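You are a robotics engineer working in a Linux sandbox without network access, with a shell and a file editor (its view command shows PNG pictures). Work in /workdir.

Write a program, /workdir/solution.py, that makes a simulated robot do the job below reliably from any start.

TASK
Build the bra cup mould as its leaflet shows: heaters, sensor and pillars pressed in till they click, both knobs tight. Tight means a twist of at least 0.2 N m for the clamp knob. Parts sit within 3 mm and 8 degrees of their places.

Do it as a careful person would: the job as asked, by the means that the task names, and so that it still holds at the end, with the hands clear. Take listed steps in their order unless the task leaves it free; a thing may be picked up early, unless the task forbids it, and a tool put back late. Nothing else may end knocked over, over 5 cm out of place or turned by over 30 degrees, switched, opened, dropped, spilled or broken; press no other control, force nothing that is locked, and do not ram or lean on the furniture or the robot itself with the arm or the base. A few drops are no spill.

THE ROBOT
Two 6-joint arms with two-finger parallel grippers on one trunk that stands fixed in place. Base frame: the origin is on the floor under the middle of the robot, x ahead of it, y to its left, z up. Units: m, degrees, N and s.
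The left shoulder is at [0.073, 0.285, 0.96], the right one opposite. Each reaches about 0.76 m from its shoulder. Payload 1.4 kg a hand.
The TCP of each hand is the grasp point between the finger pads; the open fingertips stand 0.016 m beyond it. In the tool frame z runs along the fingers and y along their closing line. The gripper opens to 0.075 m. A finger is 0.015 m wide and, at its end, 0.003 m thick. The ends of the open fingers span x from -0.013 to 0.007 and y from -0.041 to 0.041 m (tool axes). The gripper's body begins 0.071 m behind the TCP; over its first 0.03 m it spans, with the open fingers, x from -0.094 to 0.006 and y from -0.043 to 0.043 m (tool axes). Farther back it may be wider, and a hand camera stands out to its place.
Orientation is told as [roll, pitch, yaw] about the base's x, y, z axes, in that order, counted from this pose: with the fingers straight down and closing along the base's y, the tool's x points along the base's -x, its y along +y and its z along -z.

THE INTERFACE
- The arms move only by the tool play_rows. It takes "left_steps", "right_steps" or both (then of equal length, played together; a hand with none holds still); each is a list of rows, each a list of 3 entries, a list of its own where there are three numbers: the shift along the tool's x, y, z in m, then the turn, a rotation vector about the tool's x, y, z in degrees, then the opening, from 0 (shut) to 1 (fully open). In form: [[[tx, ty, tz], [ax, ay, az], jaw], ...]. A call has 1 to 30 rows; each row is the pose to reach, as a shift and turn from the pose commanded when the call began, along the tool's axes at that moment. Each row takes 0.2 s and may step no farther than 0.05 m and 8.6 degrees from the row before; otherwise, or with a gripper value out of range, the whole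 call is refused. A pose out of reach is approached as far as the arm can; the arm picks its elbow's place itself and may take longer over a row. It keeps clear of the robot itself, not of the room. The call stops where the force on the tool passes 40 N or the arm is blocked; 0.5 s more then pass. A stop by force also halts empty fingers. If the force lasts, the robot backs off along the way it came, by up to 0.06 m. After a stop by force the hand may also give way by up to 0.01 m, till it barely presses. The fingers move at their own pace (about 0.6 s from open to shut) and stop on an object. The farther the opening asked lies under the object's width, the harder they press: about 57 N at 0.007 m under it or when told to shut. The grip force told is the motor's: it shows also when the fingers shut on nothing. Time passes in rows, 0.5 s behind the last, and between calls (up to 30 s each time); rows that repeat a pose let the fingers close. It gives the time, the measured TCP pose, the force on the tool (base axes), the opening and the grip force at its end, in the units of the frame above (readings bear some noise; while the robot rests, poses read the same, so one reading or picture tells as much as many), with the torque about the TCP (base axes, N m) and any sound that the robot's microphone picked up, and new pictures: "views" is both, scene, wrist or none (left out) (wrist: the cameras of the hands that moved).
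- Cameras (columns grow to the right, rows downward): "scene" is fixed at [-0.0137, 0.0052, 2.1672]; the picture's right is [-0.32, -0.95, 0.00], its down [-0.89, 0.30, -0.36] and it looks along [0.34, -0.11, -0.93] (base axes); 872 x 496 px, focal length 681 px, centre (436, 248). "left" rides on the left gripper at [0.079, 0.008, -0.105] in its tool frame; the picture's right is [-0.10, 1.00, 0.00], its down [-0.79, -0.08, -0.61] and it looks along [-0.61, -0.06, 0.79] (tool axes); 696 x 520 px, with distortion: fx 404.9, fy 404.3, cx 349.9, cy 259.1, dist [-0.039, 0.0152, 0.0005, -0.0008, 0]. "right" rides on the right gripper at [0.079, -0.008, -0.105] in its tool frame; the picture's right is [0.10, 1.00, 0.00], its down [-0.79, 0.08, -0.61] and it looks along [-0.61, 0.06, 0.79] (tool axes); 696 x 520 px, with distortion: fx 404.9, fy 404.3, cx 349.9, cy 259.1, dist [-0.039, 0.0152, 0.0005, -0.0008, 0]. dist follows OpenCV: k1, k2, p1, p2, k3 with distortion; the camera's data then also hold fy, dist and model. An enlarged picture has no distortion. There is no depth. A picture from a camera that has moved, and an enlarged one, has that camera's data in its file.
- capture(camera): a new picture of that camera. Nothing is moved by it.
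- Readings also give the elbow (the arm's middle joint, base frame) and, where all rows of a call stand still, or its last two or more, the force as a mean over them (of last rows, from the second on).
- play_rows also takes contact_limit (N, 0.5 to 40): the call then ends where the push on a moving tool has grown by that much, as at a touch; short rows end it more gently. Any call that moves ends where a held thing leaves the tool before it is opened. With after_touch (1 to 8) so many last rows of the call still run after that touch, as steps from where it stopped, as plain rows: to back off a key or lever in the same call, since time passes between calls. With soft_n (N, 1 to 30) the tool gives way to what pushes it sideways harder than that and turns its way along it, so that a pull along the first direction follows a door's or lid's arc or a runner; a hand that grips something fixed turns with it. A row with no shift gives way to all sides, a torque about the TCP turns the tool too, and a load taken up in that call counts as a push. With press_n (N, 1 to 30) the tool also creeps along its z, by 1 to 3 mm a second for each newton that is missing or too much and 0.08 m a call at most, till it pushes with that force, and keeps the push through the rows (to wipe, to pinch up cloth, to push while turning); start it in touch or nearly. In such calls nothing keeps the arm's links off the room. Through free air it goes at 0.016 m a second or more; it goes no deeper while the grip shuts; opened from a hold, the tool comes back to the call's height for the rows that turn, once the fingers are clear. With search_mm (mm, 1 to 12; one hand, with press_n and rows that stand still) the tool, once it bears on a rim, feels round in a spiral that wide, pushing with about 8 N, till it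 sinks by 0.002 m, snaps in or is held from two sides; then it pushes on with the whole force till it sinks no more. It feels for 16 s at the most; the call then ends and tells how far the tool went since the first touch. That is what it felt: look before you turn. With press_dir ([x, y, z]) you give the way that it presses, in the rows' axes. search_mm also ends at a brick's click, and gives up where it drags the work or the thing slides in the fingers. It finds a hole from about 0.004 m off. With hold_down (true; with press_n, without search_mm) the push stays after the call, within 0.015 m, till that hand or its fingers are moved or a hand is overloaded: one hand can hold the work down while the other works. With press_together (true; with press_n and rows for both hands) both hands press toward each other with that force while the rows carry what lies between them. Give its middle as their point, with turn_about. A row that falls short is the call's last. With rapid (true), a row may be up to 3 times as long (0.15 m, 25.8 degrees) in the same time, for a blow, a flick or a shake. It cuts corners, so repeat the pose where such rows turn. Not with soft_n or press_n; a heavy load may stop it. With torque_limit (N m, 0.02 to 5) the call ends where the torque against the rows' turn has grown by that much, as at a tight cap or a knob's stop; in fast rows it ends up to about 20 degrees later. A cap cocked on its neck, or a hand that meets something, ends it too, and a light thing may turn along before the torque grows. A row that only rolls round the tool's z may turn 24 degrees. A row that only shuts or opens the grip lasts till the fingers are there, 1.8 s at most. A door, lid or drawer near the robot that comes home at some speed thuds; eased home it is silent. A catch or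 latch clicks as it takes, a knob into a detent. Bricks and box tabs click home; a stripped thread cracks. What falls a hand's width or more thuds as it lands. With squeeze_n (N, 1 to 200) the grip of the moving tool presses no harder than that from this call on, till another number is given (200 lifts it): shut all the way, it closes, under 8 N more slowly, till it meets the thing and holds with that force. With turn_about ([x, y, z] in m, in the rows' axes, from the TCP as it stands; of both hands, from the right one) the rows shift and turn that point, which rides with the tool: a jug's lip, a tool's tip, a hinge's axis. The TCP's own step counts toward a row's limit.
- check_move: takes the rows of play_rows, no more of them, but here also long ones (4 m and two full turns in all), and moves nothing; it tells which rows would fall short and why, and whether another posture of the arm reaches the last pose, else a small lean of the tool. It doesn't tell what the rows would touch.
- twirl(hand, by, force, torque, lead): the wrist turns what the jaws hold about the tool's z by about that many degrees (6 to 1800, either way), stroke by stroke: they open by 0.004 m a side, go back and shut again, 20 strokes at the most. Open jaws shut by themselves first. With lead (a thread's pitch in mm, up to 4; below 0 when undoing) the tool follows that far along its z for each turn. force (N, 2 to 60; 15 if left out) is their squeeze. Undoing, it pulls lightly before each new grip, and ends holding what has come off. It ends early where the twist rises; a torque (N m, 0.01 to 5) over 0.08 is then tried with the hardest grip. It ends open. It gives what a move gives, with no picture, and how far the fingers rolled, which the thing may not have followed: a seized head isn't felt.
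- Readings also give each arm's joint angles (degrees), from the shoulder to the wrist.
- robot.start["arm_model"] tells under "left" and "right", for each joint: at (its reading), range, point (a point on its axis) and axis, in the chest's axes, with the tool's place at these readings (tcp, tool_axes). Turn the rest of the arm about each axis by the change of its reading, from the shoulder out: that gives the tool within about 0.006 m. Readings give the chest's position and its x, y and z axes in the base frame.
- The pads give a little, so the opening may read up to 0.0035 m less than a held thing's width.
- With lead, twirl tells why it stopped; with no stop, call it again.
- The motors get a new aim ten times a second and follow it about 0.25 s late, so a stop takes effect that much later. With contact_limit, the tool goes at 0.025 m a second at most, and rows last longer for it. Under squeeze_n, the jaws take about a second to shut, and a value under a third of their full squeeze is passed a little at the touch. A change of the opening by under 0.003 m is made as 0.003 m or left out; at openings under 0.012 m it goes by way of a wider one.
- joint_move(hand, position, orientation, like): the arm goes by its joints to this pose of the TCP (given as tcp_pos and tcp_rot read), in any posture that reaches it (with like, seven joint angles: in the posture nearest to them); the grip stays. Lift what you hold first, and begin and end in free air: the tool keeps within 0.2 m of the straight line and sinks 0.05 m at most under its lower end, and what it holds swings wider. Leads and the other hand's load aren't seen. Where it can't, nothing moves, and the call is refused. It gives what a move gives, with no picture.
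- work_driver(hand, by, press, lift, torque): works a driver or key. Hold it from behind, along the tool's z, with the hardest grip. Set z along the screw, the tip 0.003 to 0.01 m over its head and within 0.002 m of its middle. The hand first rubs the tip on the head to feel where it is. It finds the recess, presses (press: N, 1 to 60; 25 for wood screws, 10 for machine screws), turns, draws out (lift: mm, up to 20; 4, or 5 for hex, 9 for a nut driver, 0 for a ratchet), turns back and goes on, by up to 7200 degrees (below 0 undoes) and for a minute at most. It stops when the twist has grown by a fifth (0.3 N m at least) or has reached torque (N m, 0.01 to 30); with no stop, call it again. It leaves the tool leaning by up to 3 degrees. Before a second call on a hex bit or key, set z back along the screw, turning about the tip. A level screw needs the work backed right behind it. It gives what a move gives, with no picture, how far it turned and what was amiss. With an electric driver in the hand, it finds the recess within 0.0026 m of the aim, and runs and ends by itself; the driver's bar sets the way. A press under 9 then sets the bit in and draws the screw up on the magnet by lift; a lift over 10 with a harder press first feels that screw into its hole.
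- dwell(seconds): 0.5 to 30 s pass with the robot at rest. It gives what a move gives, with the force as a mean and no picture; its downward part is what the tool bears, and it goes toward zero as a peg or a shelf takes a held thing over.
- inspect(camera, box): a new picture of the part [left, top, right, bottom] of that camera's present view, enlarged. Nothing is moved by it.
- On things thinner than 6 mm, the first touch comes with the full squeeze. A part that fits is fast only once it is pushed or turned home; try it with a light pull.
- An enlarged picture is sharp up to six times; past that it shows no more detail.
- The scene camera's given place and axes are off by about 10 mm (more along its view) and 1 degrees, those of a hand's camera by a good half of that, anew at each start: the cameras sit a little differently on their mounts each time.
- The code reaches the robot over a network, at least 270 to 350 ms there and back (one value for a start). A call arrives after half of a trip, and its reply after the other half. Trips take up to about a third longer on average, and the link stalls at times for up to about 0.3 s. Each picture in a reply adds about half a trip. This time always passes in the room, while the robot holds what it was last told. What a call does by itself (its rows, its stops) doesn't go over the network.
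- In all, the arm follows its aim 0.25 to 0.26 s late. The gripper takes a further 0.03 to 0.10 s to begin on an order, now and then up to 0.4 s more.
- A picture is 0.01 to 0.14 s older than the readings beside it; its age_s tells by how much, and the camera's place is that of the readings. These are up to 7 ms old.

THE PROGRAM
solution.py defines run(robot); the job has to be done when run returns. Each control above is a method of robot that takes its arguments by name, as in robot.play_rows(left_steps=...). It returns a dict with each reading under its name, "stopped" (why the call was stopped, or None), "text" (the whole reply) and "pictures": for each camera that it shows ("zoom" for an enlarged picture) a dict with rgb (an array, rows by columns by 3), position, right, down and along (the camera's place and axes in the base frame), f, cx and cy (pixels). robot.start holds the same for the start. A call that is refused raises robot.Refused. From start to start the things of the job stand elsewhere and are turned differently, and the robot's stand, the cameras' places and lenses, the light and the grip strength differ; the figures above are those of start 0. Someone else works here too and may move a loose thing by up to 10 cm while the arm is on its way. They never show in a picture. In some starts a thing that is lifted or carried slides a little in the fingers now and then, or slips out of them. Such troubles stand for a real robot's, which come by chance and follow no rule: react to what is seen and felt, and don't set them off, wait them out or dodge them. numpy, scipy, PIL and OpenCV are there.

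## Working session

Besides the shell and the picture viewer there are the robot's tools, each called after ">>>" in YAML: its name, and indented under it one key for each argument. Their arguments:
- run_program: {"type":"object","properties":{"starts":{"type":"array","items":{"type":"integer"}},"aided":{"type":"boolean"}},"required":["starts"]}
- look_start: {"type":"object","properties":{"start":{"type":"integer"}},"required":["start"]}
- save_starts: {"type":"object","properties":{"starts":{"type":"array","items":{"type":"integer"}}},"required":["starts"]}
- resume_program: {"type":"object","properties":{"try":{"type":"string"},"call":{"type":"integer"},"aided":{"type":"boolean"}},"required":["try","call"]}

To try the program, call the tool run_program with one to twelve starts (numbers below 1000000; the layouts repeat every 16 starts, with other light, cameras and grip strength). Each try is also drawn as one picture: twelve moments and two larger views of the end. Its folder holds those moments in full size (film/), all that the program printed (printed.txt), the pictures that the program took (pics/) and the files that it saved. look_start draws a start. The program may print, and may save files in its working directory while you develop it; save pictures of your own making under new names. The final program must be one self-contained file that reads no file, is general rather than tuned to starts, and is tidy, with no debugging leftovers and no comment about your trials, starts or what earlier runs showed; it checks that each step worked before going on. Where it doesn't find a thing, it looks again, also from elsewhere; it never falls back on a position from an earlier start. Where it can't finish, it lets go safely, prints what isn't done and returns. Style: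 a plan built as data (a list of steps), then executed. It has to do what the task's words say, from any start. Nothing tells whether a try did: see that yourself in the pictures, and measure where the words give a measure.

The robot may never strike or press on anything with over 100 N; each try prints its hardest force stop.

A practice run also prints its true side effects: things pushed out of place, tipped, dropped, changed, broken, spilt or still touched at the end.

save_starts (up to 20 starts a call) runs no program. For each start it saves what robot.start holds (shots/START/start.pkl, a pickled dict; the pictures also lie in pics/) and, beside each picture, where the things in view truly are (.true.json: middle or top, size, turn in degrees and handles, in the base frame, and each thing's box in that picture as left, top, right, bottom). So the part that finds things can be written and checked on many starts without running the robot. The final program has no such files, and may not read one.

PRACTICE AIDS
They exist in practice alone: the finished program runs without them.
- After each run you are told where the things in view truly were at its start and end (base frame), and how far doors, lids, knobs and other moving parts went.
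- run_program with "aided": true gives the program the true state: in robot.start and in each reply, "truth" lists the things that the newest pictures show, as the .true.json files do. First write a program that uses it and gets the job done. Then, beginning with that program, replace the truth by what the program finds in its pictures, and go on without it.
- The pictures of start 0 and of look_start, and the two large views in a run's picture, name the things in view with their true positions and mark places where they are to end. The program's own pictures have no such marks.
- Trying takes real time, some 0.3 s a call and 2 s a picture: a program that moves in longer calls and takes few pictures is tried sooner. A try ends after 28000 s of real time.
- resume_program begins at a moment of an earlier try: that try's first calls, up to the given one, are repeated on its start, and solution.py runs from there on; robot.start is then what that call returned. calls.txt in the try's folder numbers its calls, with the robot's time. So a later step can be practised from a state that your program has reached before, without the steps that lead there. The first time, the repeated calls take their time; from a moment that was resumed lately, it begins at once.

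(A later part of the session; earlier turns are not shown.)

```bash
cd /workdir; ls -la . dev dev/src; wc -l dev/src/*.py
```

```text
.:
total 88
drwxr-xr-x  9 agent agent  4096 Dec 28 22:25 .
drwxr-xr-x 22 root  root   4096 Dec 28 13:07 ..
drwxr-xr-x  2 agent agent  4096 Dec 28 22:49 __pycache__
drwxr-xr-x  4 agent agent  4096 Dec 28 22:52 dev
drwxr-xr-x  2 agent agent  4096 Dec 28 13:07 pics
drwxr-xr-x 56 agent agent  4096 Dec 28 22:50 runs
drwxr-xr-x 18 agent agent  4096 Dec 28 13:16 shots
-rw-r--r--  1 agent agent 43063 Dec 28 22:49 solution.py
drwxr-xr-x  3 agent agent  4096 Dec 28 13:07 start0
drwxr-xr-x  2 agent agent  4096 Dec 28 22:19 tmp

dev:
total 148
drwxr-xr-x 4 agent agent  4096 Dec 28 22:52 .
drwxr-xr-x 9 agent agent  4096 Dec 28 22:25 ..
drwxr-xr-x 2 agent agent  4096 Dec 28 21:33 __pycache__
-rw-r--r-- 1 agent agent   366 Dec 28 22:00 build.py
-rw-r--r-- 1 agent agent  2865 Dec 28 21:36 calib.py
-rw-r--r-- 1 agent agent 37214 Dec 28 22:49 core.py
-rw-r--r-- 1 agent agent   628 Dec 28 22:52 data.py
-rw-r--r-- 1 agent agent  2834 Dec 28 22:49 devtail.py
-rw-r--r-- 1 agent agent  3815 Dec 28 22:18 dims.py
-rw-r--r-- 1 agent agent   354 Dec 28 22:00 dry.py
-rw-r--r-- 1 agent agent   587 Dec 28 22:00 exp1.py
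-rw-r--r-- 1 agent agent  3264 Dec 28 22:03 exp2.py
-rw-r--r-- 1 agent agent  1170 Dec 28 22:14 exp3.py
-rw-r--r-- 1 agent agent  3397 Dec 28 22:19 exp4.py
-rw-r--r-- 1 agent agent  2594 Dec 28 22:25 exp5.py
-rw-r--r-- 1 agent agent   443 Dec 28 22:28 exp6.py
-rw-r--r-- 1 agent agent  1782 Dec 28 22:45 exp7.py
-rw-r--r-- 1 agent agent   686 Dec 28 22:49 exp8.py
-rw-r--r-- 1 agent agent  1308 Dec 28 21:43 exp_survey.py
-rw-r--r-- 1 agent agent  2325 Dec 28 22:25 explib.py
-rw-r--r-- 1 agent agent  1674 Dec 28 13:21 kin.py
-rw-r--r-- 1 agent agent  5489 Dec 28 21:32 lab.py
-rw-r--r-- 1 agent agent   640 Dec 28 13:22 mont.py
-rw-r--r-- 1 agent agent   714 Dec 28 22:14 pic.py
drwxr-xr-x 2 agent agent  4096 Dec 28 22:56 src
-rw-r--r-- 1 agent agent  1520 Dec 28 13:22 vis0.py
-rwxr-xr-x 1 agent agent   153 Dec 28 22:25 x.sh

dev/src:
total 80
drwxr-xr-x 2 agent agent  4096 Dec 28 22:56 .
drwxr-xr-x 4 agent agent  4096 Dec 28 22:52 ..
-rw-r--r-- 1 agent agent   546 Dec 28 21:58 00_head.py
-rw-r--r-- 1 agent agent  4297 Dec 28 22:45 10_geometry.py
-rw-r--r-- 1 agent agent 14164 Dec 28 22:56 20_picture.py
-rw-r--r-- 1 agent agent 11335 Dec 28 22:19 30_arm.py
-rw-r--r-- 1 agent agent  6731 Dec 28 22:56 40_models.py
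-rw-r--r-- 1 agent agent  4426 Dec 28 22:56 45_finding.py
-rw-r--r-- 1 agent agent  4766 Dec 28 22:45 50_motion.py
-rw-r--r-- 1 agent agent  4200 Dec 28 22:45 70_bench.py
   21 dev/src/00_head.py
  124 dev/src/10_geometry.py
  270 dev/src/20_picture.py
  235 dev/src/30_arm.py
  129 dev/src/40_models.py
   81 dev/src/45_finding.py
   90 dev/src/50_motion.py
   88 dev/src/70_bench.py
 1038 total
```

```bash
cd /workdir; cat dev/src/00_head.py dev/src/10_geometry.py dev/src/20_picture.py
```

```text
"""Builds the bra cup mould of the leaflet with two soft arms.

The world frame is the robot's base frame, levelled on the mould's plate. All lengths are in
metres and all angles in radians. Poses are 4 x 4 matrices, or stacks of them.
"""
import itertools
from dataclasses import dataclass, field

import cv2
import numpy as np
from scipy.optimize import least_squares
from scipy.spatial.transform import Rotation

MM = 0.001
DEG = np.pi / 180
TABLE = 0.74
X, Y, Z = np.eye(3)


class Trouble(Exception):
    """A step did not work as meant."""
# ------------------------------------------------------------------ geometry


def unit(v):
    return v / np.maximum(np.linalg.norm(v, axis=-1, keepdims=True), 1e-12)


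def shift(x=0.0, y=0.0, z=0.0):
    x, y, z = np.broadcast_arrays(x, y, z)
    T = np.tile(np.eye(4), x.shape + (1, 1))
    T[..., 0, 3], T[..., 1, 3], T[..., 2, 3] = x, y, z
    return T


def rot(axis, angle):
    """Turn about the x, y or z axis."""
    i, j = {"x": (1, 2), "y": (2, 0), "z": (0, 1)}[axis]
    T = np.tile(np.eye(4), np.shape(angle) + (1, 1))
    T[..., i, i] = T[..., j, j] = np.cos(angle)
    T[..., j, i], T[..., i, j] = np.sin(angle), -np.sin(angle)
    return T


def pose(position, axes):
    T = shift(*position)
    T[:3, :3] = axes
    return T


def inverse(T):
    return np.linalg.inv(T)


def apply(T, points):
    return points @ np.swapaxes(T[..., :3, :3], -1, -2) + T[..., None, :3, 3]


def moved(T, twist):
    """T shifted by twist[:3] and turned about its own origin by twist[3:], in world axes."""
    return pose(T[:3, 3] + twist[:3], Rotation.from_rotvec(twist[3:]).as_matrix() @ T[:3, :3])


def difference(A, B):
    """The twist that takes B to A."""
    turn = Rotation.from_matrix(A[..., :3, :3] @ np.swapaxes(B[..., :3, :3], -1, -2)).as_rotvec()
    return np.concatenate([A[..., :3, 3] - B[..., :3, 3], turn], -1)


def between(A, B, count):
    """Poses on the straight way from A to B, without A."""
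    twist = difference(B, A)
    return np.array([moved(A, twist * k / count) for k in range(1, count + 1)])


def raised(T, height):
    return shift(z=height) @ T


def flat(T, height=0.0):
    """The pose laid level at a height."""
    return shift(*T[:2, 3], height) @ rot("z", np.arctan2(T[1, 0], T[0, 0]))


def angle_between(a, b):
    return np.arccos(np.clip(np.sum(unit(a) * unit(b), -1), -1, 1))


def tool_axes(heading, tilt, spin=0.0):
    """Fingers down, leaning by tilt toward heading with the camera below, then spun."""
    return rot("z", heading) @ rot("y", np.pi - tilt) @ rot("z", spin)


def grid(*values):
    return [v.ravel() for v in np.meshgrid(*values, indexing="ij")]


class Solids:
    """A set of boxes and cylinders, with signed distances and sight lines."""

    def __init__(self, poses=(), halves=(), rounds=()):
        self.poses = np.reshape(poses, (-1, 4, 4))
        self.halves = np.reshape(halves, (-1, 3))
        self.rounds = np.array(rounds, bool)

    def __add__(self, other):
        return Solids(np.r_[self.poses, other.poses], np.r_[self.halves, other.halves],
                      np.r_[self.rounds, other.rounds])

    def at(self, T):
        return Solids(T @ self.poses, self.halves, self.rounds)

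    def distance(self, points, far=0.06):
        """Distance of each point from the nearest solid, told up to far."""
        cloud = points.reshape(-1, 3)
        result = np.full(len(cloud), far)
        x, y, z = np.ascontiguousarray(cloud.T)
        for T, half, is_round in zip(self.poses, self.halves, self.rounds):
            span = np.abs(T[:3, :3]) @ half + far
            near = np.flatnonzero((np.abs(z - T[2, 3]) < span[2]) & (np.abs(x - T[0, 3]) < span[0])
                                  & (np.abs(y - T[1, 3]) < span[1]))
            if len(near):
                local = np.abs((cloud[near] - T[:3, 3]) @ T[:3, :3])
                if is_round:
                    local[:, 0], local[:, 1] = np.hypot(local[:, 0], local[:, 1]), -1.0
                out = local - half
                gap = np.linalg.norm(np.maximum(out, 0), axis=1) + np.minimum(out.max(1), 0)
                result[near] = np.minimum(result[near], gap)
        return result.reshape(points.shape[:-1])

    def hide(self, points, eye, depth=0.3 * MM):
        """Which points lie behind a solid, seen from the eye."""
        steps = np.geomspace(1.5 * MM, 0.16, 40)
        ray = points[:, None] + unit(eye - points)[:, None] * steps[:, None]
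        return self.distance(ray, far=0.001).min(1) < -depth


def box(x, y, z):
    """A box from its three ranges."""
    span = np.array([x, y, z], float)
    return Solids([shift(*span.mean(1))], [(span[:, 1] - span[:, 0]) / 2], [False])


def cylinder(radius, z, x=0.0, y=0.0):
    return Solids([shift(x, y, (z[0] + z[1]) / 2)], [[radius, radius, (z[1] - z[0]) / 2]], [True])
# ------------------------------------------------------------------ pictures and outline fitting

EDGE = 0.012


def given_place(data):
    """The camera's pose as the robot tells it."""
    axes = np.stack([data["right"], data["down"], data["along"]], 1)
    return pose(data["position"], Rotation.from_matrix(axes).as_matrix())


class Picture:
    """A pinhole picture and the pose of its camera in the world."""

    def __init__(self, rgb, f, centre, place):
        self.rgb, self.f, self.centre, self.place = rgb, f, np.array(centre, float), place
        self.tone = cv2.GaussianBlur(np.log(rgb.astype(np.float32) + 25), (0, 0), 0.8)
        self.screen = Solids()
        self.clear = np.ones(rgb.shape[:2], np.uint8)
        self.maps = {}

    @classmethod
    def of(cls, data, place):
        rgb, f = np.ascontiguousarray(data["rgb"]), data["f"]
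        cx, cy = data["cx"] - 0.5, data["cy"] - 0.5
        if np.any(data.get("dist", 0)):
            lens = np.array([[f, 0, cx], [0, data.get("fy", f), cy], [0, 0, 1]])
            pinhole = np.array([[f, 0, cx], [0, f, cy], [0, 0, 1]])
            maps = cv2.initUndistortRectifyMap(lens, np.array(data["dist"], float), None, pinhole,
                                               rgb.shape[1::-1], cv2.CV_32FC1)
            rgb = cv2.remap(rgb, *maps, cv2.INTER_CUBIC, borderMode=cv2.BORDER_REPLICATE)
        return cls(rgb, f, (cx, cy), place)

    @property
    def eye(self):
        return self.place[:3, 3]

    def project(self, points):
        local = (points - self.eye) @ self.place[:3, :3]
        return local[..., :2] / np.maximum(local[..., 2:], 1e-3) * self.f + self.centre

    def sees(self, pixels):
        return np.all((pixels > 4) & (pixels < np.array(self.clear.shape[::-1]) - 5), -1)

    def on_level(self, pixels, height):
        """Where the sight lines of these pixels cross a level plane."""
        slopes = (pixels - self.centre) / self.f
        rays = np.concatenate([slopes, np.ones_like(slopes[..., :1])], -1) @ self.place[:3, :3].T
        return self.eye + rays * (height - self.eye[2]) / np.minimum(rays[..., 2:], -1e-3)

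    def pixel_size(self, point):
        return max((point - self.eye) @ self.place[:3, 2], 0.02) / self.f

    def sample(self, image, pixels):
        """Values of an image of this picture's size at a 2-d array of pixels."""
        return cv2.remap(image, pixels.astype(np.float32), None, cv2.INTER_LINEAR,
                         borderMode=cv2.BORDER_REPLICATE)

    def edges(self, pixels, normals, signs, reach):
        """Offset along each normal of the best edge within reach, and its strength."""
        step = 0.5
        offsets = np.arange(-np.ceil(reach / step) - 2, np.ceil(reach / step) + 3) * step
        line = pixels[:, None] + normals[:, None] * offsets[:, None]
        side = normals[:, None, ::-1] * [1.2, -1.2]
        tone = sum(self.sample(self.tone, line + k * side) for k in (-1, 0, 1)) / 3
        slope = (tone[:, 2:] - tone[:, :-2]) / (2 * step)
        strength = np.sqrt(np.mean(slope ** 2, 2))
        strength[slope.mean(2) * signs[:, None] < 0] *= 0.1
        left, middle, right = strength[:, :-2], strength[:, 1:-1], strength[:, 2:]
        offsets = offsets[2:-2]
        merit = np.sqrt(middle) * np.exp(-0.5 * (offsets / reach) ** 2)
        best = np.arange(len(pixels)), (merit * ((middle >= left) & (middle >= right))).argmax(1)
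        a, b, c = left[best], middle[best], right[best]
        fine = np.clip(0.5 * (a - c) / np.minimum(a - 2 * b + c, -1e-6), -0.5, 0.5)
        return offsets[best[1]] + fine * step, b * ((b >= a) & (b >= c))

    def cover(self, solids):
        """Take the parts of the picture that lie behind these boxes out of sight."""
        self.screen += solids
        for T, half in zip(solids.poses, solids.halves):
            corners = apply(T, np.stack(grid(*[np.linspace(-h, h, 5) for h in half]), 1))
            corners = corners[(corners - self.eye) @ self.place[:3, 2] > 0.02]
            if len(corners):
                cv2.fillConvexPoly(self.clear, cv2.convexHull(self.project(corners).astype(np.int32)), 0)

    def edge_maps(self, slack):
        """For eight directions, how plainly an edge runs that way within some pixels."""
        if slack not in self.maps:
            across, down = (cv2.Sobel(self.tone, -1, *order) / 8 for order in ((1, 0), (0, 1)))
            xx, xy, yy = (np.mean(a * b, 2) for a, b in ((across, across), (across, down), (down, down)))
            strength = np.clip(np.sqrt(xx + yy) / (3 * EDGE), 0, 1)
            maps = []
            for k in range(8):
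                c, s = np.float32([np.cos(k * np.pi / 8), np.sin(k * np.pi / 8)])
                plain = strength * ((s * s * xx - 2 * s * c * xy + c * c * yy) / (xx + yy + 1e-9)) ** 8
                maps.append(sum(cv2.dilate(plain, disc(r)) for r in (slack // 2, slack)) / 2)
            self.maps[slack] = np.array(maps) - 0.5 * np.mean(maps, 0)
        return self.maps[slack]


def disc(radius):
    return cv2.getStructuringElement(cv2.MORPH_ELLIPSE, (2 * radius + 1, 2 * radius + 1))


@dataclass
class Shape:
    """A body: solids that fill it and the lines that show in pictures.

    rings are (x, y, z, radius, sign) about the z axis, with sign 1 where they are darker inside.
    cones are (x, y, z0, radius0, z1, radius1) and show by their flanks. lines are pairs of points.
    """
    solids: Solids
    rings: list = field(default_factory=list)
    cones: list = field(default_factory=list)
    lines: list = field(default_factory=list)

    def plus(self, other, at):
        """This shape with another one standing at a point."""
        x, y, z = at
        return Shape(self.solids + other.solids.at(shift(*at)),
                     self.rings + [np.add(ring, (x, y, z, 0, 0)) for ring in other.rings],
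                     self.cones + [np.add(cone, (x, y, z, 0, z, 0)) for cone in other.cones],
                     self.lines + [np.add(line, at) for line in other.lines])

    def outline(self, T, eye, spacing):
        """Points, tangents and contrast signs of the lines at pose T, hidden ones too."""
        eye = apply(inverse(T), eye[None])[0]
        parts = []

        def add_line(a, b):
            count = int(np.clip(np.linalg.norm(b - a) / spacing, 2, 40))
            along = (np.arange(count)[:, None] + 0.5) / count
            parts.append((a + (b - a) * along, np.tile(unit(b - a), (count, 1)), np.zeros(count)))

        for x, y, z, radius, sign in self.rings:
            count = int(np.clip(2 * np.pi * radius / spacing, 12, 96))
            angle = np.arange(count)[:, None] * 2 * np.pi / count
            cos, sin = np.cos(angle), np.sin(angle)
            parts.append(([x, y, z] + radius * (cos * X + sin * Y), cos * Y - sin * X,
                          np.full(count, sign * np.sign(eye[2] - z))))
        for x, y, z0, r0, z1, r1 in self.cones:
            cosine = (r0 + (eye[2] - z0) * (r1 - r0) / (z1 - z0)) / max(np.hypot(eye[0] - x, eye[1] - y), 1e-6)
            if abs(cosine) < 0.9:
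                for sense in (-1, 1):
                    angle = np.arctan2(eye[1] - y, eye[0] - x) + sense * np.arccos(cosine)
                    out = np.array([np.cos(angle), np.sin(angle), 0])
                    add_line([x, y, z0] + r0 * out, [x, y, z1] + r1 * out)
        for a, b in self.lines:
            add_line(np.array(a, float), np.array(b, float))
        points, tangents, signs = (np.concatenate(column) for column in zip(*parts))
        return apply(T, points), tangents @ T[:3, :3].T, signs

    def trace(self, picture, T, others=None):
        """The visible outline at pose T: world points, pixels, normals and signs."""
        points, tangents, signs = self.outline(T, picture.eye, 3 * picture.pixel_size(T[:3, 3]))
        pixels = picture.project(points)
        normals = unit(picture.project(points + 0.1 * MM * tangents) - pixels)[:, ::-1] * [-1, 1]
        seen = picture.sees(pixels)
        seen[seen] = ~self.solids.at(T).hide(points[seen], picture.eye)
        seen[seen] = ~(picture.screen + (others or Solids())).hide(points[seen], picture.eye, -0.9 * MM)
        return points[seen], pixels[seen], normals[seen], signs[seen]


@dataclass
class Fit:
    """A fitted pose, the share of the visible outline that lies on edges, and its size."""
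    pose: np.ndarray
    support: float
    count: int


def freedom(shifts, turns, axes=np.eye(3)):
    """Twists by which a pose may be expected to be off, along and about these axes."""
    twists = np.zeros((6, 6))
    twists[:3, :3], twists[3:, 3:] = axes * np.multiply(shifts, MM), axes * np.multiply(turns, DEG)
    return twists


def fit_outline(pictures, shape, start, twists, reach, others=None):
    """Move a shape along the twists till its outline lies on the pictures' edges."""
    amounts, T, found = np.zeros(twists.shape[1]), start, Fit(start, 0.0, 0)
    for share in (1.0, 0.7, 0.5, 0.3, 0.15, 0.0, 0.0):
        rows, gaps, strengths, widths = [], [], [], []
        for picture in pictures:
            points, pixels, normals, signs = shape.trace(picture, T, others)
            if len(points) < 4:
                continue
            width = max(2.0, share * reach / picture.pixel_size(T[:3, 3]))
            gap, strength = picture.edges(pixels, normals, signs, width)
            local = (points - picture.eye) @ picture.place[:3, :3]
            pull = np.c_[normals, -np.sum(normals * local[:, :2], 1) / local[:, 2]] * picture.f / local[:, 2:]
            pull = pull @ picture.place[:3, :3].T
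            rows.append(np.c_[pull, np.cross(points - T[:3, 3], pull)] @ twists)
            gaps.append(gap), strengths.append(strength), widths.append(np.full(len(gap), width))
        if not rows:
            return found
        rows, gaps, strengths, widths = map(np.concatenate, (rows, gaps, strengths, widths))
        trust = np.clip(strengths / (3 * EDGE), 0, 1) ** 2
        step = np.zeros_like(amounts)
        for tightness in (1.0, 0.5, 0.3, 0.3):
            weight = trust / (1 + ((gaps - rows @ step) / (tightness * widths)) ** 2) ** 2 / (0.4 * widths) ** 2
            step = np.linalg.solve(rows.T * weight @ rows + np.eye(len(step)), rows.T * weight @ gaps - amounts)
        amounts = amounts + step
        T = moved(start, twists @ amounts)
        found = Fit(T, np.mean((strengths > EDGE) & (np.abs(gaps - rows @ step) < 1.0)), len(gaps))
    return found


def search_outline(picture, shape, poses, offsets, slack, count):
    """The few shifted poses at which a shape's outline best meets the picture's edges."""
    pixel = picture.pixel_size(poses[0][:3, 3])
    maps, size = picture.edge_maps(int(np.clip(round(slack / pixel), 1, 10))), np.array(picture.clear.shape[::-1])
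    scores = []
    for T in poses:
        points, tangents, _ = shape.outline(T, picture.eye, max(4 * pixel, 2 * slack))
        run = picture.project(points + 0.1 * MM * tangents) - picture.project(points)
        directions = np.round(np.arctan2(run[:, 1], run[:, 0]) / (np.pi / 8)).astype(int) % 8
        pixels = picture.project(points + offsets[:, None])
        u, v = np.clip(pixels + 0.5, 0, size - 1).astype(int).transpose(2, 0, 1)
        seen = picture.sees(pixels) * picture.clear[v, u]
        scores.append(np.sum(maps[directions, v, u] * seen, 1) / (seen.sum(1) + 0.3 * len(points)))
    scores = np.array(scores)
    return [(scores[k].max(), shift(*offsets[scores[k].argmax()]) @ poses[k]) for k in np.argsort(-scores.max(1))[:count]]


def dark_holes(picture, height):
    """Middles (as complex numbers) and diameters of the round dark spots on a level plane."""
    grey = cv2.GaussianBlur(picture.rgb.max(2), (0, 0), 0.7)
    middles, sizes = [], []
    for level in np.geomspace(14, 130, 9):
        for contour in cv2.findContours((grey < level).astype(np.uint8), cv2.RETR_LIST, cv2.CHAIN_APPROX_NONE)[0]:
            if not 10 <= len(contour) <= 500 or cv2.contourArea(contour, True) > 0:
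                continue
            rim = (picture.on_level(contour[:, 0].astype(float), height)[:, :2] / MM).astype(np.float32)
            (x, y), (short, long), _ = cv2.fitEllipse(rim)
            if 3 < short and long < min(40, 1.5 * short) and cv2.contourArea(rim) > 0.72 * short * long:
                middle = complex(x, y) * MM
                size = (short + long) / 2 * MM + picture.pixel_size(np.array([x * MM, y * MM, height]))
                twins = [k for k, m in enumerate(middles) if abs(m - middle) < 3 * MM]
                if twins:
                    middles[twins[0]], sizes[twins[0]] = middle, size
                else:
                    middles.append(middle), sizes.append(size)
    return np.array(middles), np.array(sizes)


def match_holes(picture, pattern, height, slack, near=None):
    """Find a pattern of (x, y, diameter) holes: the pose, and the pixels of the matched holes."""
    seen, sizes = dark_holes(picture, height)
    if len(seen) < 4:
        return None, {}
    model = pattern[:, 0] + 1j * pattern[:, 1]
    alike = np.abs(np.log(sizes[:, None] / pattern[:, 2])) < 0.35
    spot, hole = np.nonzero(alike)
    a, b = np.triu_indices(len(spot), 1)
    a, b = a[hole[a] != hole[b]], b[hole[a] != hole[b]]
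    turn = (seen[spot[a]] - seen[spot[b]]) / (model[hole[a]] - model[hole[b]])
    origin = seen[spot[a]] - turn * model[hole[a]]
    keep = np.abs(np.abs(turn) - 1) < slack
    if near is not None:
        keep &= (np.abs(origin - complex(*near[:2, 3])) < 0.09) & (np.abs(turn - complex(*near[:2, 0])) < 0.35)
    if not keep.any():
        return None, {}
    turn, origin = turn[keep], origin[keep]
    gaps = np.abs((turn[:, None] * model + origin[:, None])[:, None] - seen[:, None]) + ~alike
    tolerance = 2 * MM + 0.05 * slack
    best = (np.maximum(0, 1 - (gaps.min(1) / tolerance) ** 2).sum(1) + 0.2 * turn.real).argmax()
    pixels = picture.project(np.c_[seen.real, seen.imag, np.full(len(seen), height)])
    matched = {k: pixels[gap.argmin()] for k, gap in enumerate(gaps[best].T) if gap.min() < tolerance}
    return shift(origin[best].real, origin[best].imag, height) @ rot("z", np.angle(turn[best])), matched
```

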